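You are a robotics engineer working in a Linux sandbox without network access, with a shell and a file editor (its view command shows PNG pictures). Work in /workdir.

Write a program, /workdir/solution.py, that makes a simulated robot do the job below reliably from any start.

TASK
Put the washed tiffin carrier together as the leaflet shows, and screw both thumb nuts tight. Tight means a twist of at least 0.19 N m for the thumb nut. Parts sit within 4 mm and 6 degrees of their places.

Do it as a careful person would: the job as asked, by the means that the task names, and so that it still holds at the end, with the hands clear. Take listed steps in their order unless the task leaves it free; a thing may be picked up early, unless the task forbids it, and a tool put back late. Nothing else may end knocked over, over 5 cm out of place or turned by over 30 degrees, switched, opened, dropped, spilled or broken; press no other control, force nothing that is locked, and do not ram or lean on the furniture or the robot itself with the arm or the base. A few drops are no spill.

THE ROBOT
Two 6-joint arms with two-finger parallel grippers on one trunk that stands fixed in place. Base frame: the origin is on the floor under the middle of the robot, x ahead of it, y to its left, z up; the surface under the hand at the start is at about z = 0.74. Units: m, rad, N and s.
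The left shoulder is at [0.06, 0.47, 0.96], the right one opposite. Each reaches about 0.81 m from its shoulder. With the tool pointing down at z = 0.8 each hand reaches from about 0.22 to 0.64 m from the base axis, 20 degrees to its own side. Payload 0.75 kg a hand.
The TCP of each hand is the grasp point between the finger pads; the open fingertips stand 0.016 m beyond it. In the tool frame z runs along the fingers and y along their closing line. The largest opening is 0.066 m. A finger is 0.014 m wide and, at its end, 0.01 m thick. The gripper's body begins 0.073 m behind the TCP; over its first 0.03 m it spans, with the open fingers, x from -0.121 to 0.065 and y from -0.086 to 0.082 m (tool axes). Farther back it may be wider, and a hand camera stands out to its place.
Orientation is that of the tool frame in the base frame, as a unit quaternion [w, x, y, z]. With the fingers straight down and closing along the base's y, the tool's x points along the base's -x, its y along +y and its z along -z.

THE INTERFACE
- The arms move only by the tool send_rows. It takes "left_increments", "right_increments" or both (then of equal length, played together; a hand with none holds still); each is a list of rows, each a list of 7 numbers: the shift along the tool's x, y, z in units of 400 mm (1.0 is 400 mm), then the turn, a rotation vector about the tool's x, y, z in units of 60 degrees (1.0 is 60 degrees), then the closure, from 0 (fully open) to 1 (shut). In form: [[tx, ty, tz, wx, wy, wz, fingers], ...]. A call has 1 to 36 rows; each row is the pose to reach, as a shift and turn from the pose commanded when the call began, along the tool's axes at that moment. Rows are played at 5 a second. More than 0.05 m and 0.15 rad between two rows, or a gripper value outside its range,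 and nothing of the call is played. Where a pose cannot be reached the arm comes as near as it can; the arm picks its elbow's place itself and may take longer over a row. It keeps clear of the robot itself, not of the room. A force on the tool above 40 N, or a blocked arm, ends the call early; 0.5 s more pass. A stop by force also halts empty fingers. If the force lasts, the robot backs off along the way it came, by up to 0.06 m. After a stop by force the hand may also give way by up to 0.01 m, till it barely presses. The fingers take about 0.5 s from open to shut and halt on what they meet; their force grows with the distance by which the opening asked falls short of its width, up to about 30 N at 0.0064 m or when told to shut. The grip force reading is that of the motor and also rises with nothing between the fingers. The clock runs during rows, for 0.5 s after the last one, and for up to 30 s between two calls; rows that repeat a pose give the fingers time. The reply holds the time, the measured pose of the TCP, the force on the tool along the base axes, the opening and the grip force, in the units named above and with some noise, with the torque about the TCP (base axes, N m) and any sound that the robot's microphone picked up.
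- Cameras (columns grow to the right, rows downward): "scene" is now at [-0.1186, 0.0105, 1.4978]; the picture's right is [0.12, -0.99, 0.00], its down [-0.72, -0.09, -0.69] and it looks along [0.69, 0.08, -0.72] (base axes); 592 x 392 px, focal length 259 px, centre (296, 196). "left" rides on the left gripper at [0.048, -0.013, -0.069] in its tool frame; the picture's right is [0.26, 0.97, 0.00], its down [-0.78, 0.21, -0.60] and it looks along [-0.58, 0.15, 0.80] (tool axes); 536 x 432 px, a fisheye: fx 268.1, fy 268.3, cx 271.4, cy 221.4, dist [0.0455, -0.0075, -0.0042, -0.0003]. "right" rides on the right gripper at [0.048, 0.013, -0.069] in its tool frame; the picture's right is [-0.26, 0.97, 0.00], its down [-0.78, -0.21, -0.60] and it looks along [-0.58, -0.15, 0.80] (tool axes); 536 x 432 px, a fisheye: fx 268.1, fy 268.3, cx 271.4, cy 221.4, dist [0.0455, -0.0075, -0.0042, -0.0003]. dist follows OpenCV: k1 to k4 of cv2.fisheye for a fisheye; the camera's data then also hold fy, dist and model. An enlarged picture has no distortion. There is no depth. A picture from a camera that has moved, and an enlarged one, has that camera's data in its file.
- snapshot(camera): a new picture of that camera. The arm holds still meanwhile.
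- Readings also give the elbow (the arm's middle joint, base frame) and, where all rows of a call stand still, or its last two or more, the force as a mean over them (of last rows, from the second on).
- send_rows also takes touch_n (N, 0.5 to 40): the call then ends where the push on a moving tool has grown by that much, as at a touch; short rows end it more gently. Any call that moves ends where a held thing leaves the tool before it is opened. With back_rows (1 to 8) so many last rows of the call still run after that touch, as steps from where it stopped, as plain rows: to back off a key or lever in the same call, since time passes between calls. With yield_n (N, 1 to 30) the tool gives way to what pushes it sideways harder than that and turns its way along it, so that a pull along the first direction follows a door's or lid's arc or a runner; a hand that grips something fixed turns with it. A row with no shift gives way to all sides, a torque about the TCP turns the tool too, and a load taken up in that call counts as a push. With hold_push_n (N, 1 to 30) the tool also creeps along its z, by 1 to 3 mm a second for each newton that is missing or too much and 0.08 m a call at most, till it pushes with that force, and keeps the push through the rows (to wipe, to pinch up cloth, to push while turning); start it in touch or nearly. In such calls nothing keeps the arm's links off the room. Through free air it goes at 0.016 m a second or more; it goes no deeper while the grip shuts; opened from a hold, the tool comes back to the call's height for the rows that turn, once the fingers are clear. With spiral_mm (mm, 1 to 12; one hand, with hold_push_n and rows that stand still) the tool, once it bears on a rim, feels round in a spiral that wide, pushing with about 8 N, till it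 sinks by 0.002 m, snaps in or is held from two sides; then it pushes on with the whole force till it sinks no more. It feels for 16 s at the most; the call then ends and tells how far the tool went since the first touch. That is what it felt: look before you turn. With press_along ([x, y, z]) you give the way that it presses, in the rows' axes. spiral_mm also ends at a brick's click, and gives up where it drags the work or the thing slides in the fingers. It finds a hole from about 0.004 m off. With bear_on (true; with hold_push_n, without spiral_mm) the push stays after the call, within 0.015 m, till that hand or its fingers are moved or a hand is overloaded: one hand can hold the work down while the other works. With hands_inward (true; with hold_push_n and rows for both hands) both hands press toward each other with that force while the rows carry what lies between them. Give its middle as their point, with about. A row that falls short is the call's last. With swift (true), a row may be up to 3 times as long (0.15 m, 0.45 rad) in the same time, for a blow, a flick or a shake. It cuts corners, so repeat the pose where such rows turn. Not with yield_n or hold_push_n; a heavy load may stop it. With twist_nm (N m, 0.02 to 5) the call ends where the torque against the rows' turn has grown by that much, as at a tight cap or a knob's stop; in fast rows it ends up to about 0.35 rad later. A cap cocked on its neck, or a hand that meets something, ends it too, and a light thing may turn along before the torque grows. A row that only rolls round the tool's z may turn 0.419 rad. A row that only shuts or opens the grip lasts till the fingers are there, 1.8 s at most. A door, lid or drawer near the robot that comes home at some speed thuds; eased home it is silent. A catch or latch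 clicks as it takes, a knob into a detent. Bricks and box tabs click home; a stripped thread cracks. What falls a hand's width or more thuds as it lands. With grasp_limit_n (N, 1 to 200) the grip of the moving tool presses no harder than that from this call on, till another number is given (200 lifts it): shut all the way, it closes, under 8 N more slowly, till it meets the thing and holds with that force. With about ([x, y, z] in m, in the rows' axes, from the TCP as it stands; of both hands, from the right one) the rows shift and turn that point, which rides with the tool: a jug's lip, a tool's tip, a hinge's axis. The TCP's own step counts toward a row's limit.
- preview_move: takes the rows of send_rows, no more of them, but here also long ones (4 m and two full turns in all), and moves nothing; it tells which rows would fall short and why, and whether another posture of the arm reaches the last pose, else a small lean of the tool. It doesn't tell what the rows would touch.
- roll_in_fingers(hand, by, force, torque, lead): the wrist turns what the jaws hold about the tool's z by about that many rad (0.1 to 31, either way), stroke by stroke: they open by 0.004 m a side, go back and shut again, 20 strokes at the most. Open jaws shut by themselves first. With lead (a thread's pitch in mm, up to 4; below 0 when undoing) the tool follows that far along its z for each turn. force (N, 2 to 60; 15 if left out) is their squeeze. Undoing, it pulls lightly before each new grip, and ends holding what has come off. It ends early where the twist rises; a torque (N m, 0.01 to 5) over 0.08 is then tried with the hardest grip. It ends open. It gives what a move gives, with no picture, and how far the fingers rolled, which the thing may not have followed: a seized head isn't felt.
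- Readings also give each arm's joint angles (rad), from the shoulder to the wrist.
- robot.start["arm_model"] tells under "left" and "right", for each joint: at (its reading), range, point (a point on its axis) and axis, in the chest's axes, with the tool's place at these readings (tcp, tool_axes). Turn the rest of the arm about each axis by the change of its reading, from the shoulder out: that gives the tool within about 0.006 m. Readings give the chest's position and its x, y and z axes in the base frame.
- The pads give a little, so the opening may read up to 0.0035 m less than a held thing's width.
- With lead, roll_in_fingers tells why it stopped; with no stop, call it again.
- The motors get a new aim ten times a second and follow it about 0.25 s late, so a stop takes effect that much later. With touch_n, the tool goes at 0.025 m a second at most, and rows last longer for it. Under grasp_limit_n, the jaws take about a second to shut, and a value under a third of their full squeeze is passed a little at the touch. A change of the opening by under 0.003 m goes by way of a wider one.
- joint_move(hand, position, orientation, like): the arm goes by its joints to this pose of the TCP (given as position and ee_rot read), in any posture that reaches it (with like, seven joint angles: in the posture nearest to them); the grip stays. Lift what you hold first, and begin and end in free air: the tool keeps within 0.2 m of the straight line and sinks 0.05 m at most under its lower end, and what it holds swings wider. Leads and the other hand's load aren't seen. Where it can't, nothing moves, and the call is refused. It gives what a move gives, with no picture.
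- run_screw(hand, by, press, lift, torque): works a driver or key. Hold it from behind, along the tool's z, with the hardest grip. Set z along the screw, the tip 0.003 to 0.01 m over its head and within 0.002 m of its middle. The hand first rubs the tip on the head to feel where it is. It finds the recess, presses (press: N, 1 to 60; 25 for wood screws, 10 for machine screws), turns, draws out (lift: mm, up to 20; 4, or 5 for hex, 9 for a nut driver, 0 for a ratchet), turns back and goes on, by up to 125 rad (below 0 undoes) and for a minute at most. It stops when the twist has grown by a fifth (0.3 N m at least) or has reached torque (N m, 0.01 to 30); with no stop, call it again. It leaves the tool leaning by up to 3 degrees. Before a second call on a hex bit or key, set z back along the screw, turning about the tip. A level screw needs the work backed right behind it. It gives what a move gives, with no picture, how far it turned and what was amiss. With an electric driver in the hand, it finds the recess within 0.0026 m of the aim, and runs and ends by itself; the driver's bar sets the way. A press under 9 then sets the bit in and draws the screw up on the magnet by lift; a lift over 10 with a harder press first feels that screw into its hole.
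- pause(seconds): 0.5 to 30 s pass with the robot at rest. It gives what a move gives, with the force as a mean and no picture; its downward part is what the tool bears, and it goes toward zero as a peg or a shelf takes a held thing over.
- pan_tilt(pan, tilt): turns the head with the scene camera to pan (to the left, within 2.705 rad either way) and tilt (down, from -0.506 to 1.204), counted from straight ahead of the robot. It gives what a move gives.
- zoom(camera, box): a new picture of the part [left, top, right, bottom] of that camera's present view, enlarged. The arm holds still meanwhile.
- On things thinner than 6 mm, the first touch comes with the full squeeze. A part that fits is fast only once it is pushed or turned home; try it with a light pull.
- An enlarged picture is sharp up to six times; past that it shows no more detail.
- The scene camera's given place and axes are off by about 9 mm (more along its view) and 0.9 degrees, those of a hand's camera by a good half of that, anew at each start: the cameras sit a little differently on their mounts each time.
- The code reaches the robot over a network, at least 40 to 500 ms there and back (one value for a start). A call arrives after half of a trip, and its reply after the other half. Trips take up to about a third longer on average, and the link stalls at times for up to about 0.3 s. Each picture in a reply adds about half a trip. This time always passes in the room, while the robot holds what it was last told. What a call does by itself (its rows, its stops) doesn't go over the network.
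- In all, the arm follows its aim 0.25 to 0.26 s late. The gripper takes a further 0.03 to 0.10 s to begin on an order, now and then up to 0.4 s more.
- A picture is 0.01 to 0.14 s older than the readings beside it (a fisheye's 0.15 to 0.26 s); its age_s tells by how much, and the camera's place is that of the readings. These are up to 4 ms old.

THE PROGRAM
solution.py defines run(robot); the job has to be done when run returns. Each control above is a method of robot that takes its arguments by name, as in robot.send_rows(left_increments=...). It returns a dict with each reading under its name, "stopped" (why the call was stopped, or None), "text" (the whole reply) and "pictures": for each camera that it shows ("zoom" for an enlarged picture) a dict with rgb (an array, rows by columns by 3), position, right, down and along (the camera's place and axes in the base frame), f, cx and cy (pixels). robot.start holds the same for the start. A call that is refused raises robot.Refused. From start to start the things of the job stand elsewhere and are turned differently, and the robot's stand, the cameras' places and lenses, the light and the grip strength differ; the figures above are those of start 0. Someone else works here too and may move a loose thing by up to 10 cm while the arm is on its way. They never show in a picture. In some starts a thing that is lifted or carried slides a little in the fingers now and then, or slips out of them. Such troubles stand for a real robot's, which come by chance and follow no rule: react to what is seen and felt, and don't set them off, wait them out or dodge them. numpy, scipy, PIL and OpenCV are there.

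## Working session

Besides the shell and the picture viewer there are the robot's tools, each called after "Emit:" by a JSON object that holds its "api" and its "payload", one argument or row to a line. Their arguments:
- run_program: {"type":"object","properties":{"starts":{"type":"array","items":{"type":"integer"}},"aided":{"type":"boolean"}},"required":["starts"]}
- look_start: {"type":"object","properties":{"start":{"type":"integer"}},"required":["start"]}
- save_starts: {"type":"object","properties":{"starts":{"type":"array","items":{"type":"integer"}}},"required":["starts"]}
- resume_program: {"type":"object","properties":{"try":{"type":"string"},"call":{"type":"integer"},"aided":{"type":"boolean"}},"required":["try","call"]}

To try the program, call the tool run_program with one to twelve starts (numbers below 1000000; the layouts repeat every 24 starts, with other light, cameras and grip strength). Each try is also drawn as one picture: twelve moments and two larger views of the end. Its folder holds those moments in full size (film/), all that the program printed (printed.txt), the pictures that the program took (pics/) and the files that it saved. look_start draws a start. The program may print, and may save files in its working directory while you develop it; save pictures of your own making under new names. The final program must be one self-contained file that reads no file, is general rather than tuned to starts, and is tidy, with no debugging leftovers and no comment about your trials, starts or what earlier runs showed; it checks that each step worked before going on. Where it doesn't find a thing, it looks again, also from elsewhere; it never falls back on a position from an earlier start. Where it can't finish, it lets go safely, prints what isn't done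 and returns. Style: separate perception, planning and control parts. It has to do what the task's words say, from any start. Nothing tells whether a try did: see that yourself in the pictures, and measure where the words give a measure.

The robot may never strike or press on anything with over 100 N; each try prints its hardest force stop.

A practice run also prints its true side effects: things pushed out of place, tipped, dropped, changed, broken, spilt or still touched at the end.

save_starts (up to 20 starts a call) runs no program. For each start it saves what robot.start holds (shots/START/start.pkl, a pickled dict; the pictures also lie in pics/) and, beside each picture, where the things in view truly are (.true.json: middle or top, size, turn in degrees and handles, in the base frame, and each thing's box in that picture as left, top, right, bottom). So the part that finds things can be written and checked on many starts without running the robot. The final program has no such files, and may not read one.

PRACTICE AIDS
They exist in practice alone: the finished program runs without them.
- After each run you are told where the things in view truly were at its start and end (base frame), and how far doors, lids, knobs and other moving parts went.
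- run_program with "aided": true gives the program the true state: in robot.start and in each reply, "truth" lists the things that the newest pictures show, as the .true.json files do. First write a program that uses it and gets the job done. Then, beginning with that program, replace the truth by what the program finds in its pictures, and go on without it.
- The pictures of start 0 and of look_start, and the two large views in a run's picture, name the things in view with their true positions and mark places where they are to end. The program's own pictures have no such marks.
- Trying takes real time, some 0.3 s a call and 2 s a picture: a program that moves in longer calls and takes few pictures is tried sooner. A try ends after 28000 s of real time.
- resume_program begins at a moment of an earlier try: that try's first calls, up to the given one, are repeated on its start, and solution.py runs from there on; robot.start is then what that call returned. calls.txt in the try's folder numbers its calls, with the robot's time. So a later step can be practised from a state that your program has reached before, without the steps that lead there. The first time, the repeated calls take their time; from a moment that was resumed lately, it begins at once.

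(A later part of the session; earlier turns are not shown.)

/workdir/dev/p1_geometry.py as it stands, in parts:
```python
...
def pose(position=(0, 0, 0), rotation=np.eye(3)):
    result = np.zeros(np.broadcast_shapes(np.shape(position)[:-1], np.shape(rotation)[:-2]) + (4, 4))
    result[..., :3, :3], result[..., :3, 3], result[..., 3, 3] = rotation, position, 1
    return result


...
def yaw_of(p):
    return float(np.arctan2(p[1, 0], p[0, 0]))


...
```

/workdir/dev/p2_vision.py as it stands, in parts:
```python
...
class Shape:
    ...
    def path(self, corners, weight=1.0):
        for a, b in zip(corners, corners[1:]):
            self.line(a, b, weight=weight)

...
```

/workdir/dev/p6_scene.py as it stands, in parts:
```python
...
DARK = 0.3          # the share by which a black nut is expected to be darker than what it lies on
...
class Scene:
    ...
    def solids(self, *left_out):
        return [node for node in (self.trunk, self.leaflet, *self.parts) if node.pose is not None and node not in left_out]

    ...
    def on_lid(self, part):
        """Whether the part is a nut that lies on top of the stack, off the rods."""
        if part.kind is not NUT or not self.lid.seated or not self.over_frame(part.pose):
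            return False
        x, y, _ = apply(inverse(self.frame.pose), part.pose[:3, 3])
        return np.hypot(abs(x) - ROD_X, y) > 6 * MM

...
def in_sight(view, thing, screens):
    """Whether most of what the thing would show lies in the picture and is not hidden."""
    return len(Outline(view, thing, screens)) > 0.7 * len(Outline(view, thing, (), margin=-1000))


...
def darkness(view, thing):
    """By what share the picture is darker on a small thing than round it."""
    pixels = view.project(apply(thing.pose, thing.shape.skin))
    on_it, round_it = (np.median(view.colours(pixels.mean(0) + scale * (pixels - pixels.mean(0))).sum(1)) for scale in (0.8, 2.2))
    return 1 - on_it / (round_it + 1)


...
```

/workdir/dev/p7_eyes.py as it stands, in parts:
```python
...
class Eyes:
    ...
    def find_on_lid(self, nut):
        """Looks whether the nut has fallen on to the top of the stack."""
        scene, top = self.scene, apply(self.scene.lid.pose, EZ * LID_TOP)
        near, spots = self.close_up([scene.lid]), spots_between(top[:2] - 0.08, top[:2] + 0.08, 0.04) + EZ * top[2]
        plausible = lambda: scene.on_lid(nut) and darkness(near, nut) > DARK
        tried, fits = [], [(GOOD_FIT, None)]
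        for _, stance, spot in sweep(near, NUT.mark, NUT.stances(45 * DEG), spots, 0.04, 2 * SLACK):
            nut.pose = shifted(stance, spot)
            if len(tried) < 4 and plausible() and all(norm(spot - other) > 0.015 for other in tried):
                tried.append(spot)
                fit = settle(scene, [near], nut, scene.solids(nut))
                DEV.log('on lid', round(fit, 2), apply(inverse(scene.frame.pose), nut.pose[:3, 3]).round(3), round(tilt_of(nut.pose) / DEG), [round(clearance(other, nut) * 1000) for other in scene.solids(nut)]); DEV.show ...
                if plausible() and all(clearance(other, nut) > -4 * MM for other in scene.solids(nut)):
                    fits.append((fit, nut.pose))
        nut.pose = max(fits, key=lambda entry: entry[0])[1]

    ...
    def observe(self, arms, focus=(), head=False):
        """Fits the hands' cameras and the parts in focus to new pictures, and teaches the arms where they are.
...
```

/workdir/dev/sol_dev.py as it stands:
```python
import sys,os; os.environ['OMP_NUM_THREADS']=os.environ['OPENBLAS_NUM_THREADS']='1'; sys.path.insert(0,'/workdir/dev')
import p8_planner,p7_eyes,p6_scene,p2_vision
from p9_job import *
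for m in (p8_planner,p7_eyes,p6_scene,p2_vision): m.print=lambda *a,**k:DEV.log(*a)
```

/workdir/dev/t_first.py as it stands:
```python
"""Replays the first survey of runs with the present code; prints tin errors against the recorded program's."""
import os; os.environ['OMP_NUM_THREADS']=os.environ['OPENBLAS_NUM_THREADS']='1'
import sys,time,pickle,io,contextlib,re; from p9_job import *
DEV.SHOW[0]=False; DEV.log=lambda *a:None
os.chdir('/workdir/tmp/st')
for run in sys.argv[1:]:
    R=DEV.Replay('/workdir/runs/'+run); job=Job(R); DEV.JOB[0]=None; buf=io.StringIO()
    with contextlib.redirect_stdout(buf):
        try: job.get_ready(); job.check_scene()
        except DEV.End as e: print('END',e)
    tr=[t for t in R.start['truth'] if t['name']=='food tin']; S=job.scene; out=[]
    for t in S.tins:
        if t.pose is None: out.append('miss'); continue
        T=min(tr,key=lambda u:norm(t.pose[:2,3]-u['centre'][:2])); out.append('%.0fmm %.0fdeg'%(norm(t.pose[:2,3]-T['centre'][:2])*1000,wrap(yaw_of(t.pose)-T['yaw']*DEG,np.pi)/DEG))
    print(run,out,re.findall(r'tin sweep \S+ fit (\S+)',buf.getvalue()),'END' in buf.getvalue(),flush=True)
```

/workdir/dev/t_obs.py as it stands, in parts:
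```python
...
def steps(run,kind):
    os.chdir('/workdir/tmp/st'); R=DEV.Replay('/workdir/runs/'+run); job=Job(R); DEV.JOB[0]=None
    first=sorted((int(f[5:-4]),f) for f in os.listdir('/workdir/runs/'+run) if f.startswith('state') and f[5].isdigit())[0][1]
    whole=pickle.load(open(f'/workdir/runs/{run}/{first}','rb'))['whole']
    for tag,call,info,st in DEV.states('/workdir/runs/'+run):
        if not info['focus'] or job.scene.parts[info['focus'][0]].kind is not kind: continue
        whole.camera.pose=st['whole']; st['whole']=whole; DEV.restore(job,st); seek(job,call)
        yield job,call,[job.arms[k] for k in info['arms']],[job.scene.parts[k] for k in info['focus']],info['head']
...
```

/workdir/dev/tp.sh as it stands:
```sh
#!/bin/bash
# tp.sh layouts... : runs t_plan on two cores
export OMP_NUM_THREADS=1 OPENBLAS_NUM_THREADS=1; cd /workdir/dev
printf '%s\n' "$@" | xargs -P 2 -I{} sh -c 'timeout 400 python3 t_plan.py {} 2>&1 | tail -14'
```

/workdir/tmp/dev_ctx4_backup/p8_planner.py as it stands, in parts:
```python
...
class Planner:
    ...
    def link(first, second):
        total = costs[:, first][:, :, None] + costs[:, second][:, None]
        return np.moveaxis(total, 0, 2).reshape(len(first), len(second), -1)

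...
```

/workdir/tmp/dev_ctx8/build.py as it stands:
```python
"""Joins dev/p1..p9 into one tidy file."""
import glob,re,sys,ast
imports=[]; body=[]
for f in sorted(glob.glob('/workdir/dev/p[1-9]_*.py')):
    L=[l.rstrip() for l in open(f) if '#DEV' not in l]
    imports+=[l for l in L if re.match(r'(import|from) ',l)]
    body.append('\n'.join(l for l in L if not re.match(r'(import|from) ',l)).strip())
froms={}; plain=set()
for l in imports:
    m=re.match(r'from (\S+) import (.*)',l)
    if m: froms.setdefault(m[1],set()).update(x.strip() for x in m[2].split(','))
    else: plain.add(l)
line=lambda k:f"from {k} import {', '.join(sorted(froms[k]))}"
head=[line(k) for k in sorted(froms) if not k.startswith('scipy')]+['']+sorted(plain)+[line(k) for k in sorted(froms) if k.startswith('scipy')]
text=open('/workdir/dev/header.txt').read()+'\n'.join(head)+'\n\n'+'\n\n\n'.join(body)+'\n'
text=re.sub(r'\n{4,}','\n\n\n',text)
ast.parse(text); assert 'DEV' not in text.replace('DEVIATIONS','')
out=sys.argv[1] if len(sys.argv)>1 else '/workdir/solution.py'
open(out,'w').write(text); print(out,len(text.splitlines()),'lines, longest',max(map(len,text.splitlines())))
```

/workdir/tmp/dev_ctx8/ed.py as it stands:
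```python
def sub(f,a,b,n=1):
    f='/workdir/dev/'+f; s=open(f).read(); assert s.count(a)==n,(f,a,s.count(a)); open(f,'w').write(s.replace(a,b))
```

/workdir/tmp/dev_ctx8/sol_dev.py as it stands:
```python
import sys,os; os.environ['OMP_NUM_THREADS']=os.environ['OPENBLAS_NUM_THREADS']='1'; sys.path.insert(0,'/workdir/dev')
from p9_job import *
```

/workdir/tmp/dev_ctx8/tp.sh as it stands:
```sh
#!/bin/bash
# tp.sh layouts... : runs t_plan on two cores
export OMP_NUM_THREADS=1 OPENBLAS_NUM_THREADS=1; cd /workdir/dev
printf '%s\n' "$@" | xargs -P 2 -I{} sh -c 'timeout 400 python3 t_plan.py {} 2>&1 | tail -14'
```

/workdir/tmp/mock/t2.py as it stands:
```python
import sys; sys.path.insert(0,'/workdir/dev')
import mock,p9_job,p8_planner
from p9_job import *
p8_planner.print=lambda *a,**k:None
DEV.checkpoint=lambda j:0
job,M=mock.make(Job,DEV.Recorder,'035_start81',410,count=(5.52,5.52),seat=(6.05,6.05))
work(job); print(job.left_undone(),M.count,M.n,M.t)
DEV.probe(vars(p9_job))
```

View /workdir/tmp/m.png

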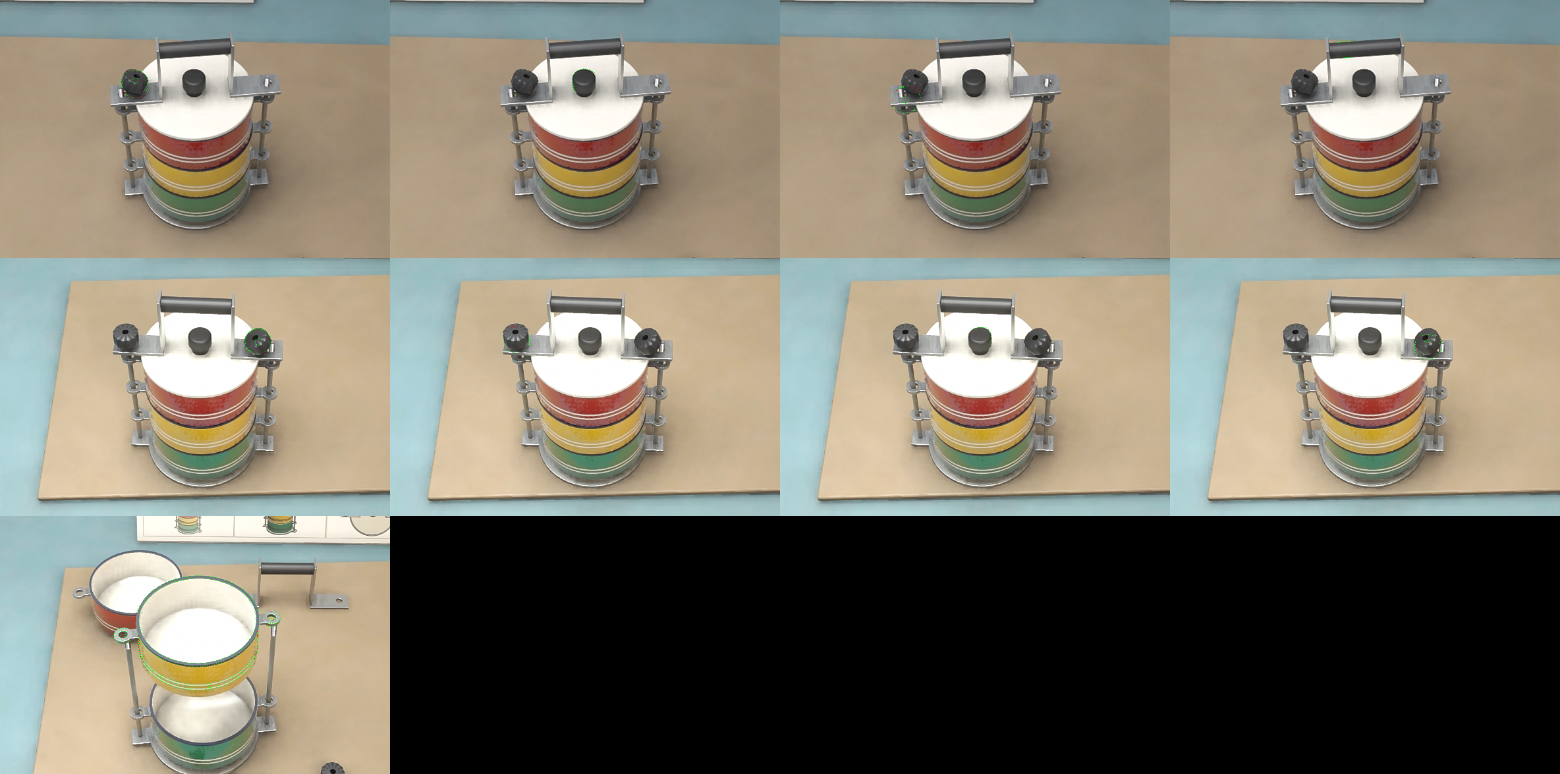

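```bash
cd /workdir/dev; cat > /tmp/e1.py <<'EOF'
import sys; sys.path.insert(0,'/workdir/dev')
from ed import sub
sub('p7_eyes.py','''        plausible = lambda: scene.on_lid(nut) and darkness(near, nut) > DARK
''','''        plausible = lambda: scene.on_lid(nut) and darkness(near, nut) > DARK and in_sight(near, nut, scene.solids(nut))
''')
EOF
python /tmp/e1.py
cat > t_swing.py <<'EOF'
from t_obs import *
DEV.log=print
for job,call,arms,focus,head in steps('039_start136',FRAME):
    if call>90: break
    f=job.eyes.observe(arms,focus,head); fr=focus[0]
    print(call,np.round(f,2),fr.pose[:3,3].round(3),round(yaw_of(fr.pose)/DEG),[(u['centre'],u['yaw']) for u in job.link.readings['truth'] if 'frame' in u['name']])
EOF
python t_swing.py 2>&1 | grep -v "^obs" | tail -12 & python t_top.py 2>&1 | tail -20; wait; (python ../tmp/mock/t2.py 2>&1 | tail -5) & python t_first.py 038_start101 038_start45 039_start143 039_start131; wait
```

```text
61 [0.8] [ 0.488 -0.04   0.751] -1 [([0.505, -0.036, 0.841], 0.0)]
65 [0.84] [ 0.484 -0.043  0.786] 0 [([0.502, -0.038, 0.875], 0.0)]
68 [0.81] [0.368 0.005 0.784] -75 [([0.395, 0.009, 0.873], -75.0)]
78 [0.54] [0.244 0.026 0.784] 120 [([0.277, 0.032, 0.861], 108.0)]
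83 [0.3] [0.31 0.03 0.75] 60 [([0.293, 0.022, 0.841], 115.0)]
on lid 0.71 [0.062 0.003 0.173] 12 [214, 108, 67, 13, 63, 8, 0, 4, 233]
on lid 0.6 [ 0.002 -0.01   0.162] 19 [226, 105, 45, 2, 52, -9, 57, 20, 197]
on lid 0.7 [0.067 0.012 0.171] 50 [199, 114, 67, 8, 57, 5, 6, 1, 231]
on lid 0.72 [-0.04   0.01   0.175] 44 [219, 140, 62, 12, 62, 7, 20, -1, 178]
038_start46 [0.389 0.081 0.933] 3.1536159020000003
[([0.269, -0.099, 0.758], 0), ([0.384, 0.08, 0.93], 26)]
   plan nut [(0, 104, 0, 1)] [0.62, 0.17] 128
('left', True, np.float64(0.7962686254723632))
on lid 0.79 [-0.059 -0.005  0.176] 47 [224, 116, 13, 63, 68, 8, 1, 3, 92]
on lid 0.47 [ 0.009 -0.009  0.167] 65 [236, 118, 0, 50, 50, -8, 60, 23, 50]
on lid 0.67 [0.073 0.015 0.175] 78 [232, 160, 9, 56, 73, 5, -2, -1, -5]
on lid 0.71 [-0.06   0.007  0.167] 15 [222, 123, 7, 57, 60, 2, 0, -1, 93]
038_start100 [ 0.391 -0.037  0.934] 1.8232212099999998
[([0.391, -0.043, 0.93], 27), ([0.4, 0.091, 0.929], 0)]
None
on frame tin (0.806372490540182, 821) (array([0.003, 0.002, 0.087]), 0.03733715203547394)
0.8742830129999994
[] {'left': np.float64(6.154285714285709), 'right': np.float64(6.154285714285709)} 86 207.00000000000045
038_start101 ['miss', 'miss', 'miss'] ['0.00', '0.00', '0.00', '0.00', '0.00', '0.56', '0.00', '0.26'] True
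038_start45 ['29mm -1deg', '22mm -1deg', '29mm -1deg'] ['0.82', '0.81', '0.80', '0.82', '0.81', '0.80'] False
039_start143 ['17mm -1deg', '14mm 0deg', '14mm -0deg'] ['0.81', '0.82', '0.80', '0.81', '0.82', '0.80'] False
039_start131 ['15mm -1deg', '15mm -0deg', '13mm -1deg'] ['0.81', '0.80', '0.81', '0.82', '0.81', '0.81'] True
```

```bash
cd /workdir/dev; time ./tp.sh 11 16 2>&1 | tail -30; python build.py /workdir/tmp/built.py; python -m pyflakes /workdir/tmp/built.py 2>&1 | head; cmp sol_dev.py ../solution.py
```

```text
Traceback (most recent call last):
  File "/workdir/dev/t_plan.py", line 55, in <module>
    p=[p for p in S.sequence() if not p.seated][0]; why(job,p,p.pose); print('stopovers',job.planner.stopovers(p)[::len(p.kind.stances(30*DEG,True)),:2,3].round(2).tolist())
      ~~~~~~~~~~~~~~~~~~~~~~~~~~~~~~~~~~~~~~~~~^^^
IndexError: list index out of range
Traceback (most recent call last):
  File "/workdir/dev/t_plan.py", line 55, in <module>
    p=[p for p in S.sequence() if not p.seated][0]; why(job,p,p.pose); print('stopovers',job.planner.stopovers(p)[::len(p.kind.stances(30*DEG,True)),:2,3].round(2).tolist())
      ~~~~~~~~~~~~~~~~~~~~~~~~~~~~~~~~~~~~~~~~~^^^
IndexError: list index out of range
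/workdir/tmp/built.py 2542 lines, longest 138
python3.13: No module named pyflakes
real	0m38.801s
user	1m9.228s
sys	0m1.257s
```

```bash
cd /workdir/dev; sed -n 1,60p t_plan.py
```

```text
import sys,time,io,contextlib; from fake import *; from p9_job import *; from dbg import *
NAMES={'carrier frame':FRAME,'food tin':TIN,'tin lid':LID,'carrying handle':HANDLE,'thumb nut':NUT}
def truth_scene(s,S):
    R=Fake(s)
    T=list(R.D['truth']); T+=[t for t in R.truth if all(norm(np.subtract(t['centre'],u['centre']))>0.01 for u in T)]
    for t in T:
        c=np.array(t['centre'],float); yaw=t.get('yaw',0)*DEG
        if 'board' in t['name']: S.board.pose=upright(c[0],c[1],0.75,wrap(yaw,np.pi/2))
        if 'leaflet' in t['name']: S.leaflet.pose=upright(c[0],c[1],0.74,wrap(yaw,np.pi/2))
        k=NAMES.get(t['name'])
        if k is None: continue
        p=[p for p in S.parts if p.kind is k and p.pose is None][0]; Rm=rot(EZ*yaw)
        if t['tilt']>5: Rm=rot(EY*np.pi/2)@rot(EZ*np.pi/2) if k is HANDLE else rot(-EY*t['tilt']*DEG)@rot(-EZ*np.pi/2)
        p.pose=pose(c-Rm[:,2]*t['size'][2]/2,Rm)
    if S.leaflet.pose is None: S.leaflet.pose=upright(0.78,S.board.pose[1,3],0.74)
    S.set_order(S.tins)
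class Kin(Fake):
    def __init__(s,n): super().__init__(n); s.job=None; s.rows=0
    def joint_move(s,**k): return {'stopped':None}
def play(self,commands,closures=None,**o):
    L=self.link; L.robot.rows+=len(commands); c=commands[-1]; q=self.linkage.joints(c); t=self.linkage.tool(q-self.SAG*self.linkage.weight(q,self.error.load))
    assert self.linkage.room(self.linkage.joints(commands)).min()>-0.05,'out of range'
    x,y,z,w=Rotation.from_matrix(t[:3,:3]).as_quat(); L.readings[self.name+'_position']=t[:3,3]; L.readings[self.name+'_ee_rot']=[w,x,y,z]; self.command=c
    if closures is not None: self.closure=closures[-1]
    w=(1-self.closure)*WIDEST; L.readings[self.name+'_gripper_width']=w if w>0.001 else W[0]
    L.readings[self.name+'_wrist_torque']=[0,0,0.5*(w<0.001)]
    if self.held: self.held.pose=self.pose@self.in_hand
W=[0.005]; p_tilt=lambda n:n.kind is not NUT or tilt_of(n.pose)>0.1
Arm.play=play; Eyes.observe=lambda s,arms,focus=(),head=False:[1.0]*len(focus); DEV.checkpoint=lambda j:0; DEV.log=lambda *a:0
def examine(s,arm,part):
    W[0]={NUT:0.0245,LID:0.0225,HANDLE:0.01}.get(part.kind,0.005); return True
Eyes.examine=examine
def see(s,arms,nut): s.scene.follow_frame()
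Job.see_stack=see
_take=Job.approach
def take(s,part,plan):
    t=_take(s,part,plan); TAKES.append('%s%s:%.1f'%(part.name[0].upper() if not t.seats else part.name[0],t.arm.name[0],t.cost)); return t
Job.approach=take; TAKES=[]
if __name__=='__main__':
  for s in map(int,sys.argv[1:]):
    R=Kin(s%24); job=Job(R); S=job.scene; truth_scene(s%24,S); t=time.time()
    if s>=24:
        g=np.random.default_rng(s); N=upright(*g.normal(0,[0.009,0.005,0,0.8*DEG]))
        for n in [S.board,S.leaflet,S.trunk]+S.parts: n.pose=N@n.pose
        S.trunk.pose=shifted(S.trunk.pose,EX*g.normal(0.003,0.003))
        for n in S.parts: n.pose=shifted(n.pose,g.normal(0,[0.001,0.001,0.0005*(p_tilt(n))]))
        for a in job.arms: a.error.weights=g.normal(size=len(a.error.weights))*0.8; a.error.weights[9:15]=np.r_[N[:3,3],0,0,yaw_of(N)]/a.error.DEVIATIONS[9:15]
    for a in job.arms: a.fix_command(); a.follow(a.joints_for(parking(a)[None]))
    buf=io.StringIO(); res='ok'
    with contextlib.redirect_stdout(buf):
        try: job.assemble(); job.withdraw()
        except Trouble as e: res='FAIL %s (%d undone)'%(e,len(job.left_undone()))
    if res!='ok':
        from st import why
        p=[p for p in S.sequence() if not p.seated][0]; why(job,p,p.pose); print('stopovers',job.planner.stopovers(p)[::len(p.kind.stances(30*DEG,True)),:2,3].round(2).tolist())
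    out=buf.getvalue(); open(f'/workdir/tmp/plan{s}.txt','w').write(out); import re
    P=[(l.split()[1][0],len(re.findall(r'\(\d, ',l)),max(map(float,re.findall(r'float64\(([\d.]+)',l)))) for l in out.split('\n') if l.startswith('   take')]
    print(s,res,'%ds rows %d'%(time.time()-t,R.rows),S.frame.pose[:2,3].round(2),round(wrap(yaw_of(S.frame.pose)-np.pi/2,np.pi)/DEG),' '.join(TAKES),flush=True); TAKES.clear()
```

Emit:
{"api": "run_program", "payload": {
  "starts": [147,153,155,167,154,159],
  "aided": true
}}

```text
start 147: the program ran to its end; ended at 1406 s after 613 calls; force stops 0; side effects: none; picture: runs/040_start147/film.png
truly, at the start (base frame, m): carrier frame middle [0.423, 0.004, 0.841], turned -89.0 degrees; food tin middle [0.553, -0.311, 0.777], turned -38.0 degrees; food tin middle [0.322, 0.197, 0.777], turned -75.0 degrees; food tin middle [0.551, 0.254, 0.777], turned 91.0 degrees; tin lid middle [0.353, -0.25, 0.766], turned 70.0 degrees; carrying handle middle [0.579, 0.048, 0.786], turned -81.0 degrees; thumb nut middle [0.328, -0.109, 0.758], turned 78.0 degrees; thumb nut middle [0.525, -0.03, 0.758], turned -171.0 degrees; brown draining board middle [0.443, 0.005, 0.745], turned -89.0 degrees; tiffin carrier leaflet middle [0.767, 0.048, 0.873], turned -90.0 degrees
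truly, at the end (base frame, m): carrier frame middle [0.37, -0.004, 0.841], turned -97.0 degrees; food tin middle [0.371, -0.004, 0.783], turned -96.0 degrees; food tin middle [0.371, -0.004, 0.833], turned 84.0 degrees; food tin middle [0.371, -0.003, 0.883], turned 83.0 degrees; tin lid middle [0.372, -0.002, 0.921], turned 6.0 degrees; carrying handle middle [0.37, -0.004, 0.951], turned -96.0 degrees; thumb nut middle [0.361, -0.078, 0.927], turned 59.0 degrees; thumb nut middle [0.378, 0.069, 0.927], turned 148.0 degrees; steamer pot middle [0.372, 0.984, 0.827], turned -123.0 degrees

start 153: the program crashed; ended at 615 s after 293 calls; force stops 3, the hardest at 45 N; side effects: tiffin frame is still touched; picture: runs/040_start153/film.png
truly, at the start (base frame, m): carrier frame middle [0.438, -0.133, 0.841], turned 4.0 degrees; food tin middle [0.559, -0.411, 0.777], turned 41.0 degrees; food tin middle [0.35, 0.13, 0.777], turned -126.0 degrees; food tin middle [0.535, 0.043, 0.777], turned -83.0 degrees; tin lid middle [0.342, -0.426, 0.766], turned -68.0 degrees; carrying handle middle [0.577, -0.176, 0.786], turned -85.0 degrees; thumb nut middle [0.32, -0.264, 0.758], turned -137.0 degrees; thumb nut middle [0.313, -0.196, 0.758], turned 138.0 degrees; brown draining board middle [0.452, -0.18, 0.745], turned -88.0 degrees
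truly, at the end (base frame, m): carrier frame middle [0.337, 0.007, 0.863], turned -57.0 degrees; food tin middle [0.559, -0.411, 0.777], turned 41.0 degrees; food tin middle [0.354, 0.237, 0.767], turned -104.0 degrees; food tin middle [0.535, 0.043, 0.777], turned -83.0 degrees; tin lid middle [0.342, -0.426, 0.766], turned -68.0 degrees; carrying handle middle [0.577, -0.176, 0.786], turned -85.0 degrees; thumb nut middle [0.32, -0.264, 0.758], turned -137.0 degrees; thumb nut middle [0.323, -0.045, 0.76], turned -107.0 degrees; brown draining board middle [0.452, -0.18, 0.745], turned -88.0 degrees
nut
Trouble: send_rows was refused: row 1 steps farther than a row can; nothing moved
Traceback (most recent call last):
  File "/workdir/dev/p5_arm.py", line 27, in call
    reply = getattr(self.robot, control)(**arguments)
  File "/workdir/dev/devtools.py", line 55, in call
    r=getattr(s.robot,name)(**a); s.put(name,a,r); return r
Refused: row 1 steps farther than a row can; nothing moved

During handling of the above exception, another exception occurred:

Traceback (most recent call last):
  File "/workdir/dev/p9_job.py", line 475, in work
    job.withdraw() if job.ready else job.get_ready()
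    ~~~~~~~~~~~~^^
  File "/workdir/dev/p9_job.py", line 117, in withdraw
    self.park(arm)
    ~~~~~~~~~^^^^^
  File "/workdir/dev/p9_job.py", line 89, in park
    self.travel(arm, parking(arm))
    ~~~~~~~~~~~^^^^^^^^^^^^^^^^^^^
  File "/workdir/dev/p9_job.py", line 85, in travel
    arm.follow(self.planner.route(arm, arm.joints_for(tool)))
    ~~~~~~~~~~^^^^^^^^^^^^^^^^^^^^^^^^^^^^^^^^^^^^^^^^^^^^^^^
  File "/workdir/dev/p5_arm.py", line 181, in follow
    self.play(self.linkage.tool(rows + leads), **options)
    ~~~~~~~~~^^^^^^^^^^^^^^^^^^^^^^^^^^^^^^^^^^^^^^^^^^^^
  File "/workdir/dev/p5_arm.py", line 160, in play
    reply = self.link.call("send_rows", **{self.name + "_increments": rows.tolist()}, **options)
  File "/workdir/dev/p5_arm.py", line 29, in call
    raise Trouble(f"{control} was refused: {refusal}")
p5_arm.Trouble: send_rows was refused: row 1 steps farther than a row can; nothing moved

During handling of the above exception, another exception occurred:

Traceback (most recent call last):
  File "/workdir/dev/p9_job.py", line 467, in run
    work(Job(robot))
    ~~~~^^^^^^^^^^^^
  File "/workdir/dev/p9_job.py", line 482, in work
    DEV.log('TROUBLE', trouble); DEV.troubled()  #DEV
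                                 ~~~~~~~~~~~~^^
  File "/workdir/dev/devtools.py", line 18, in troubled
    if TROUBLES[0]>=TROUBLES[1]: raise End('too many troubles')
                                 ^^^^^^^^^^^^^^^^^^^^^^^^^^^^^^
devtools.End: too many troubles

start 155: the program ran to its end; ended at 1562 s after 680 calls; force stops 0; side effects: none; picture: runs/040_start155/film.png
truly, at the start (base frame, m): carrier frame middle [0.372, -0.053, 0.841], turned -91.0 degrees; food tin middle [0.522, -0.344, 0.777], turned -58.0 degrees; food tin middle [0.298, 0.15, 0.777], turned 138.0 degrees; food tin middle [0.499, 0.166, 0.777], turned -109.0 degrees; tin lid middle [0.284, -0.277, 0.766], turned 36.0 degrees; carrying handle middle [0.48, -0.173, 0.786], turned -174.0 degrees; thumb nut middle [0.606, -0.06, 0.748], turned 14.0 degrees; thumb nut middle [0.196, -0.163, 0.753], turned 90.0 degrees; brown draining board middle [0.392, -0.053, 0.745], turned -91.0 degrees; tiffin carrier leaflet middle [0.744, 0.023, 0.873], turned -90.0 degrees
truly, at the end (base frame, m): carrier frame middle [0.366, -0.008, 0.841], turned -87.0 degrees; food tin middle [0.365, -0.008, 0.783], turned -87.0 degrees; food tin middle [0.366, -0.008, 0.833], turned -87.0 degrees; food tin middle [0.366, -0.009, 0.883], turned -87.0 degrees; tin lid middle [0.366, -0.009, 0.921], turned -96.0 degrees; carrying handle middle [0.367, -0.009, 0.951], turned -87.0 degrees; thumb nut middle [0.37, -0.082, 0.927], turned 43.0 degrees; thumb nut middle [0.362, 0.066, 0.927], turned -143.0 degrees; steamer pot middle [0.322, 0.934, 0.827], turned -123.0 degrees

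start 167: the program crashed; ended at 1634 s after 762 calls; force stops 0; side effects: none; picture: runs/040_start167/film.png
truly, at the start (base frame, m): carrier frame middle [0.366, -0.175, 0.841], turned 0.0 degrees; food tin middle [0.524, -0.404, 0.777], turned -49.0 degrees; food tin middle [0.296, 0.175, 0.777], turned -97.0 degrees; food tin middle [0.564, 0.078, 0.777], turned 100.0 degrees; tin lid middle [0.313, -0.394, 0.766], turned -112.0 degrees; carrying handle middle [0.637, -0.136, 0.752], turned -87.0 degrees; thumb nut middle [0.24, -0.126, 0.758], turned -134.0 degrees; thumb nut middle [0.216, -0.27, 0.748], turned 143.0 degrees; brown draining board middle [0.409, -0.118, 0.745], turned -87.0 degrees; tiffin carrier leaflet middle [0.771, -0.025, 0.873], turned -88.0 degrees
truly, at the end (base frame, m): carrier frame middle [0.37, -0.045, 0.841], turned 83.0 degrees; food tin middle [0.37, -0.046, 0.783], turned -97.0 degrees; food tin middle [0.37, -0.046, 0.833], turned -97.0 degrees; food tin middle [0.372, -0.046, 0.883], turned 83.0 degrees; tin lid middle [0.372, -0.045, 0.921], turned 153.0 degrees; carrying handle middle [0.369, -0.045, 0.951], turned -97.0 degrees; thumb nut middle [0.361, -0.118, 0.929], turned -141.0 degrees; thumb nut middle [0.35, 0.362, 0.748], turned 119.0 degrees; steamer pot middle [0.322, 0.884, 0.827], turned -123.0 degrees
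Trouble: the left arm was stopped: stopped in row 34 (left hand): the held thing left the tool; the commanded pose is now the measured one
Trouble: the tin does not sit right
Trouble: the nut is not where it was
Trouble: a nut was not found
Trouble: a nut was not found
Trouble: a nut was not found
Trouble: a nut was not found
Traceback (most recent call last):
  File "/workdir/dev/p9_job.py", line 479, in work
    job.assemble()
    ~~~~~~~~~~~~^^
  File "/workdir/dev/p9_job.py", line 444, in assemble
    raise Trouble(f"a {part.name} was not found")
p5_arm.Trouble: a nut was not found

During handling of the above exception, another exception occurred:

Traceback (most recent call last):
  File "/workdir/dev/p9_job.py", line 467, in run
    work(Job(robot))
    ~~~~^^^^^^^^^^^^
  File "/workdir/dev/p9_job.py", line 482, in work
    DEV.log('TROUBLE', trouble); DEV.troubled()  #DEV
                                 ~~~~~~~~~~~~^^
  File "/workdir/dev/devtools.py", line 18, in troubled
    if TROUBLES[0]>=TROUBLES[1]: raise End('too many troubles')
                                 ^^^^^^^^^^^^^^^^^^^^^^^^^^^^^^
devtools.End: too many troubles

start 154: the program crashed; ended at 757 s after 356 calls; force stops 0; side effects: none; picture: runs/040_start154/film.png
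truly, at the start (base frame, m): carrier frame middle [0.386, -0.126, 0.841], turned -90.0 degrees; food tin middle [0.525, -0.385, 0.777], turned -7.0 degrees; food tin middle [0.331, 0.178, 0.777], turned 102.0 degrees; food tin middle [0.538, 0.122, 0.777], turned -166.0 degrees; tin lid middle [0.319, -0.389, 0.766], turned -97.0 degrees; carrying handle middle [0.549, -0.104, 0.786], turned -3.0 degrees; thumb nut middle [0.349, -0.278, 0.758], turned 49.0 degrees; thumb nut middle [0.215, -0.277, 0.752], turned 61.0 degrees; brown draining board middle [0.406, -0.126, 0.745], turned -90.0 degrees; tiffin carrier leaflet middle [0.757, -0.002, 0.873], turned -93.0 degrees
truly, at the end (base frame, m): carrier frame middle [0.349, -0.039, 0.841], turned -96.0 degrees; food tin middle [0.349, -0.039, 0.783], turned 85.0 degrees; food tin middle [0.349, -0.04, 0.833], turned -96.0 degrees; food tin middle [0.349, -0.039, 0.883], turned 84.0 degrees; tin lid middle [0.35, -0.038, 0.921], turned -133.0 degrees; carrying handle middle [0.348, -0.038, 0.951], turned 84.0 degrees; thumb nut middle [0.341, -0.112, 0.929], turned 103.0 degrees; thumb nut middle [0.215, -0.277, 0.752], turned 59.0 degrees; steamer pot middle [0.322, 0.884, 0.827], turned -123.0 degrees
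Trouble: a nut was not found
Trouble: no hand can get near the nut
Trouble: no hand can get near the nut
Trouble: no hand can get near the nut
Trouble: no hand can get near the nut
Trouble: no hand can get near the nut
Trouble: no hand can get near the nut
Traceback (most recent call last):
  File "/workdir/dev/p9_job.py", line 476, in work
    job.survey()
    ~~~~~~~~~~^^
  File "/workdir/dev/p9_job.py", line 192, in survey
    self.look_closely(nut)
    ~~~~~~~~~~~~~~~~~^^^^^
  File "/workdir/dev/p9_job.py", line 211, in look_closely
    arm, grasp, tool = self.planner.viewpoint(nut)
                       ~~~~~~~~~~~~~~~~~~~~~~^^^^^
  File "/workdir/dev/p8_planner.py", line 231, in viewpoint
    raise Trouble("no hand can get near the nut")
p5_arm.Trouble: no hand can get near the nut

During handling of the above exception, another exception occurred:

Traceback (most recent call last):
  File "/workdir/dev/p9_job.py", line 467, in run
    work(Job(robot))
    ~~~~^^^^^^^^^^^^
  File "/workdir/dev/p9_job.py", line 482, in work
    DEV.log('TROUBLE', trouble); DEV.troubled()  #DEV
                                 ~~~~~~~~~~~~^^
  File "/workdir/dev/devtools.py", line 18, in troubled
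    if TROUBLES[0]>=TROUBLES[1]: raise End('too many troubles')
                                 ^^^^^^^^^^^^^^^^^^^^^^^^^^^^^^
devtools.End: too many troubles

start 159: the program ran to its end; ended at 1789 s after 680 calls; force stops 0; side effects: none; picture: runs/040_start159/film.png
truly, at the start (base frame, m): carrier frame middle [0.37, -0.108, 0.841], turned 167.0 degrees; food tin middle [0.544, -0.355, 0.777], turned 119.0 degrees; food tin middle [0.284, 0.195, 0.777], turned 127.0 degrees; food tin middle [0.52, 0.227, 0.777], turned -160.0 degrees; tin lid middle [0.324, -0.372, 0.766], turned -69.0 degrees; carrying handle middle [0.636, -0.121, 0.752], turned -82.0 degrees; thumb nut middle [0.224, -0.109, 0.758], turned 180.0 degrees; thumb nut middle [0.523, -0.221, 0.758], turned 148.0 degrees; brown draining board middle [0.401, -0.052, 0.745], turned -88.0 degrees
truly, at the end (base frame, m): carrier frame middle [0.358, -0.012, 0.841], turned 81.0 degrees; food tin middle [0.358, -0.012, 0.783], turned 82.0 degrees; food tin middle [0.359, -0.012, 0.833], turned -100.0 degrees; food tin middle [0.359, -0.012, 0.883], turned -99.0 degrees; tin lid middle [0.36, -0.011, 0.921], turned -125.0 degrees; carrying handle middle [0.358, -0.011, 0.951], turned 80.0 degrees; thumb nut middle [0.346, -0.085, 0.927], turned 81.0 degrees; thumb nut middle [0.37, 0.061, 0.927], turned -119.0 degrees; steamer pot middle [0.322, 0.984, 0.827], turned -123.0 degrees
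Trouble: there is no clear way for the right arm
```

```bash
uptime; cd /workdir/runs; ls -la --time-style=full-iso 040_*/log.txt; grep -v "likely\|lugs\|mount" 040_start153/log.txt | cut -c1-210 | sed -n '25,175p'
```

```text
 04:31:43 up 12:00,  0 users,  load average: 0.36, 0.24, 0.40
-rw-r--r-- 1 agent agent 53024 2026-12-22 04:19:59.286986922 +0000 040_start147/log.txt
-rw-r--r-- 1 agent agent 43183 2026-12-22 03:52:19.773667191 +0000 040_start153/log.txt
-rw-r--r-- 1 agent agent 32476 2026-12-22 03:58:09.193651499 +0000 040_start154/log.txt
-rw-r--r-- 1 agent agent 57811 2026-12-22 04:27:11.248355251 +0000 040_start155/log.txt
-rw-r--r-- 1 agent agent 64632 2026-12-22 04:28:57.665568487 +0000 040_start159/log.txt
-rw-r--r-- 1 agent agent 68735 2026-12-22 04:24:27.445580622 +0000 040_start167/log.txt
  13.1 #24   nut sweep 0.00 fit 0.84 [ 0.314 -0.19   0.75 ] 0
  13.1 #24    picture 14
  13.1 #25   nut sweep 0.00 fit 0.83 [ 0.321 -0.258  0.75 ] 0
  13.1 #25    picture 15
  13.1 #25    picture 16
  33.0 #27    picture 17
  33.0 #27 obs left surprise    5.9    6.3    3.9 |  0.95  -2.92  -1.19 fit 0.79 of 669 []
  37.0 #29    picture 18
  37.0 #29 obs left surprise   -4.3   -0.9   -2.3 | -0.03  -0.48   0.35 fit 0.79 of 1461 []
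  47.2 #32    picture 19
  47.2 #32 obs right surprise   -0.3    9.5    3.9 |  0.96  -2.91  -0.79 fit 0.81 of 1425 []
  51.9 #34    picture 20
  51.9 #34 obs right surprise   -0.8   -0.1   -1.1 |  0.00  -0.37  -0.21 fit 0.77 of 1307 []
  58.0 #36 votes 1030 0
  58.0 #36 ===== frame
  58.0 #36 checkpoint 36 03:32:43 cpu 21 rss 115796 201692 2936884
  58.0 #36    station [ 0.352 -0.028] [-0.088  0.1    0.     0.     0.    -1.571] 1.12
  58.0 #36    plan nut [(1, 134, 0, 23)] [0.0, 0.16] 46
  58.0 #36    plan nut [(1, 77, 0, 3)] [0.05, 1.04] 226
  58.0 #36    plan nut [(1, 47, 0, 5)] [0.05, 1.04] 228
  58.0 #36    plan nut [(1, 45, 0, 17)] [0.01, 0.16] 37
  58.0 #36    plan nut [(1, 134, 0, 23)] [0.0, 0.16] 46
  58.0 #36    plan nut [(1, 77, 0, 3)] [0.05, 1.04] 226
  58.0 #36    plan handle [(1, 32, 0, 2)] [0.29, 0.1] 3
  58.0 #36    plan frame [(1, 6, 0, 1)] [0.17, 0.44] 12
  58.0 #36    plan frame [(1, 6, 0, 1)] [0.17, 0.44] 12
  67.9 #39    picture 21
  67.9 #39 obs right surprise    2.2    2.1   -1.4 |  0.12   0.20  -0.52 fit 0.77 of 1331 [0.84]
  71.8 #40 at grasp   -0.6   -0.7   -0.4 | -0.27  -0.05   0.06
  73.0 #41 gripped 0.0051 32.0    0.6   -1.3    1.3 | -0.19  -0.12   0.03
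  75.3 #44    picture 22
  75.3 #44    picture 23
  75.3 #44 obs right surprise    1.0    1.0   -0.4 |  0.09   0.10  -0.07 fit 0.75 of 986 [0.82]
  75.3 #44 in hand 0.0051    1.0    1.0    0.3 | -0.56   0.17   0.19
  75.3 #44    truth carrier frame [0.44, -0.135, 0.879] 4.0 1 [0.786, 0.971]
  75.3 #44    plan frame [(1, 0, 0, 1)] [0.0, 0.37] 2
  89.6 #48    picture 24
  89.6 #48    picture 25
  89.6 #48 obs right surprise   -0.7    1.9    0.7 |  0.55   0.01   0.35 fit 0.72 of 925 [0.4]
 104.3 #52    picture 26
 104.3 #52    picture 27
 104.3 #52 obs right surprise    0.4    2.0    0.4 | -0.09  -0.07   0.09 fit 0.76 of 728 [0.4]
 113.2 #57    picture 28
 113.2 #57    picture 29
 113.2 #57 obs right surprise   -0.5    0.9   -1.5 | -0.17  -0.31   0.10 fit 0.65 of 809 [0.24]
 113.2 #57 put down 0.24    0.0    0.0    0.0 |  0.00   0.00   0.00
 113.2 #57    truth carrier frame [0.341, -0.028, 0.858] -68.0 27 [0.73, 0.986]
 113.2 #57 TROUBLE the frame did not stay where it was put
 119.7 #61   tin sweep 0.00 fit 0.80 [ 0.56  -0.407  0.751] 0
 119.7 #61    picture 30
 119.7 #62   tin sweep 0.00 fit 0.81 [0.537 0.049 0.751] 0
 119.7 #62    picture 31
 119.7 #63   tin sweep 0.00 fit 0.77 [0.352 0.145 0.752] 0
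 119.7 #63    picture 32
 119.7 #64   lid sweep 0.00 fit 0.86 [ 0.342 -0.421  0.751] 2
 119.7 #64    picture 33
 119.7 #65   frame sweep 0.00 fit 0.51 [ 0.715 -0.19   0.738] 0
 119.7 #65    picture 34
 119.7 #66   frame sweep 0.00 fit 0.40 [0.369 0.006 0.75 ] 1
 119.7 #66    picture 35
 119.7 #67   handle sweep 0.00 fit 0.80 [ 0.58  -0.171  0.75 ] 1
 119.7 #67    picture 36
 119.7 #68   nut sweep 0.00 fit 0.83 [ 0.314 -0.19   0.75 ] 0
 119.7 #68    picture 37
 119.7 #69   nut sweep 0.00 fit 0.83 [ 0.321 -0.258  0.75 ] 0
 119.7 #69    picture 38
 119.7 #69    picture 39
 135.4 #71    picture 40
 135.4 #71 obs left surprise   -1.4   -0.2    1.0 |  0.23  -0.10   0.07 fit 0.78 of 663 []
 135.4 #73   frame sweep 0.00 fit 0.39 [ 0.179 -0.119  0.74 ] 2
 135.4 #73    picture 41
 144.8 #76    picture 42
 144.8 #76 obs right surprise   -1.2    0.1   -0.2 |  0.07  -0.11   0.03 fit 0.80 of 907 []
 144.8 #78   frame sweep 0.00 fit 0.43 [0.183 0.125 0.74 ] 4
 144.8 #78    picture 43
 144.8 #79   frame sweep 0.00 fit 0.48 [0.364 0.018 0.75 ] 1
 144.8 #79    picture 44
 144.8 #80   frame sweep 0.00 fit 0.38 [ 0.178 -0.191  0.74 ] 1
 144.8 #80    picture 45
 144.8 #81   frame sweep 0.00 fit 0.33 [ 0.179 -0.001  0.74 ] 1
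 144.8 #81    picture 46
 157.0 #84    picture 47
 157.0 #84 obs left surprise   -0.9   -0.0    0.2 |  0.14  -0.10  -0.01 fit 0.77 of 1277 []
 157.0 #86   frame sweep 0.00 fit 0.26 [0.182 0.13  0.74 ] 1
 157.0 #86    picture 48
 157.0 #87   frame sweep 0.00 fit 0.34 [ 0.326 -0.103  0.75 ] 2
 157.0 #87    picture 49
 157.0 #88   frame sweep 0.00 fit 0.34 [0.202 0.106 0.717] 2
 157.0 #88    picture 50
 157.0 #89   frame sweep 0.00 fit 0.30 [ 0.363 -0.011  0.75 ] 2
 157.0 #89    picture 51
 170.1 #92    picture 52
 170.1 #92 obs right surprise    0.2    0.2    0.1 |  0.19  -0.19  -0.04 fit 0.77 of 665 []
 170.1 #94   frame sweep 0.00 fit 0.41 [0.362 0.019 0.751] 2
 170.1 #94    picture 53
 170.1 #95   frame sweep 0.00 fit 0.48 [0.366 0.059 0.75 ] 2
 170.1 #95    picture 54
 170.1 #96   frame sweep 0.00 fit 0.30 [ 0.203 -0.267  0.739] 1
 170.1 #96    picture 55
 183.6 #99    picture 56
 183.6 #99 obs left surprise    0.1   -0.6   -0.2 |  0.00  -0.21   0.19 fit 0.77 of 944 []
 183.6 #101   frame sweep 0.00 fit 0.32 [ 0.696 -0.086  0.74 ] 2
 183.6 #101    picture 57
 183.6 #102   frame sweep 0.00 fit 0.40 [ 0.373 -0.012  0.75 ] 1
 183.6 #102    picture 58
 183.6 #103   frame sweep 0.00 fit 0.35 [ 0.178 -0.342  0.74 ] 2
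 183.6 #103    picture 59
 199.1 #106    picture 60
 199.1 #106 obs right surprise    0.4   -0.0    0.5 |  0.25  -0.14  -0.01 fit 0.72 of 766 []
 199.1 #108   frame sweep 0.00 fit 0.50 [0.363 0.018 0.75 ] 1
 199.1 #108    picture 61
 213.8 #111    picture 62
 213.8 #111 obs left surprise    1.5    0.5    1.0 |  0.40  -0.17   0.03 fit 0.78 of 976 []
 213.8 #113   frame sweep 0.00 fit 0.30 [0.689 0.071 0.742] 1
 213.8 #113    picture 63
 228.4 #116    picture 64
 228.4 #116 obs right surprise    0.3   -0.7    0.2 | -0.26  -0.19  -0.18 fit 0.77 of 695 []
 228.4 #118   frame sweep 0.00 fit 0.29 [ 0.251 -0.541  0.741] 2
 228.4 #118    picture 65
 228.4 #119   frame sweep 0.00 fit 0.31 [ 0.698 -0.052  0.738] 4
 228.4 #119    picture 66
 228.4 #120   frame sweep 0.00 fit 0.47 [0.371 0.011 0.75 ] 1
 228.4 #120    picture 67
 242.0 #123    picture 68
 242.0 #123 obs left surprise   -0.8   -0.1   -0.5 |  0.09  -0.04  -0.10 fit 0.78 of 810 []
 242.0 #125   frame sweep 0.00 fit 0.47 [ 0.734 -0.362  0.74 ] 1
 242.0 #125    picture 69
 242.0 #126   frame sweep 0.00 fit 0.36 [ 0.319 -0.098  0.75 ] 1
 242.0 #126    picture 70
 242.0 #127   frame sweep 0.00 fit 0.52 [0.377 0.012 0.75 ] 1
 242.0 #127    picture 71
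 254.6 #130    picture 72
 254.6 #130 obs right surprise    0.3    0.9    0.3 |  0.07   0.11  -0.04 fit 0.73 of 1101 []
 254.6 #132   frame sweep 0.00 fit 0.35 [ 0.181 -0.485  0.74 ] 0
 254.6 #132    picture 73
 254.6 #133   frame sweep 0.00 fit 0.34 [ 0.193 -0.308  0.743] 0
 254.6 #133    picture 74
 254.6 #134   frame sweep 0.00 fit 0.42 [0.368 0.046 0.75 ] 0
 254.6 #134    picture 75
 254.6 #135   frame sweep 0.00 fit 0.45 [0.364 0.02  0.75 ] 2
 254.6 #135    picture 76
 266.8 #138    picture 77
 266.8 #138 obs left surprise   -1.7   -0.6    0.1 | -0.06   0.37  -0.11 fit 0.84 of 43 []
 266.8 #140   frame sweep 0.00 fit 0.42 [0.569 0.095 0.75 ] 1
 266.8 #140    picture 78
 266.8 #141   frame sweep 0.00 fit 0.26 [0.175 0.267 0.74 ] 1
 266.8 #141    picture 79
 266.8 #142   frame sweep 0.00 fit 0.28 [0.579 0.1   0.75 ] 1
 266.8 #142    picture 80
 276.9 #145    picture 81
 276.9 #145 obs right surprise   -1.4    0.1    0.0 |  0.03  -0.05   0.06 fit 0.81 of 613 []
```

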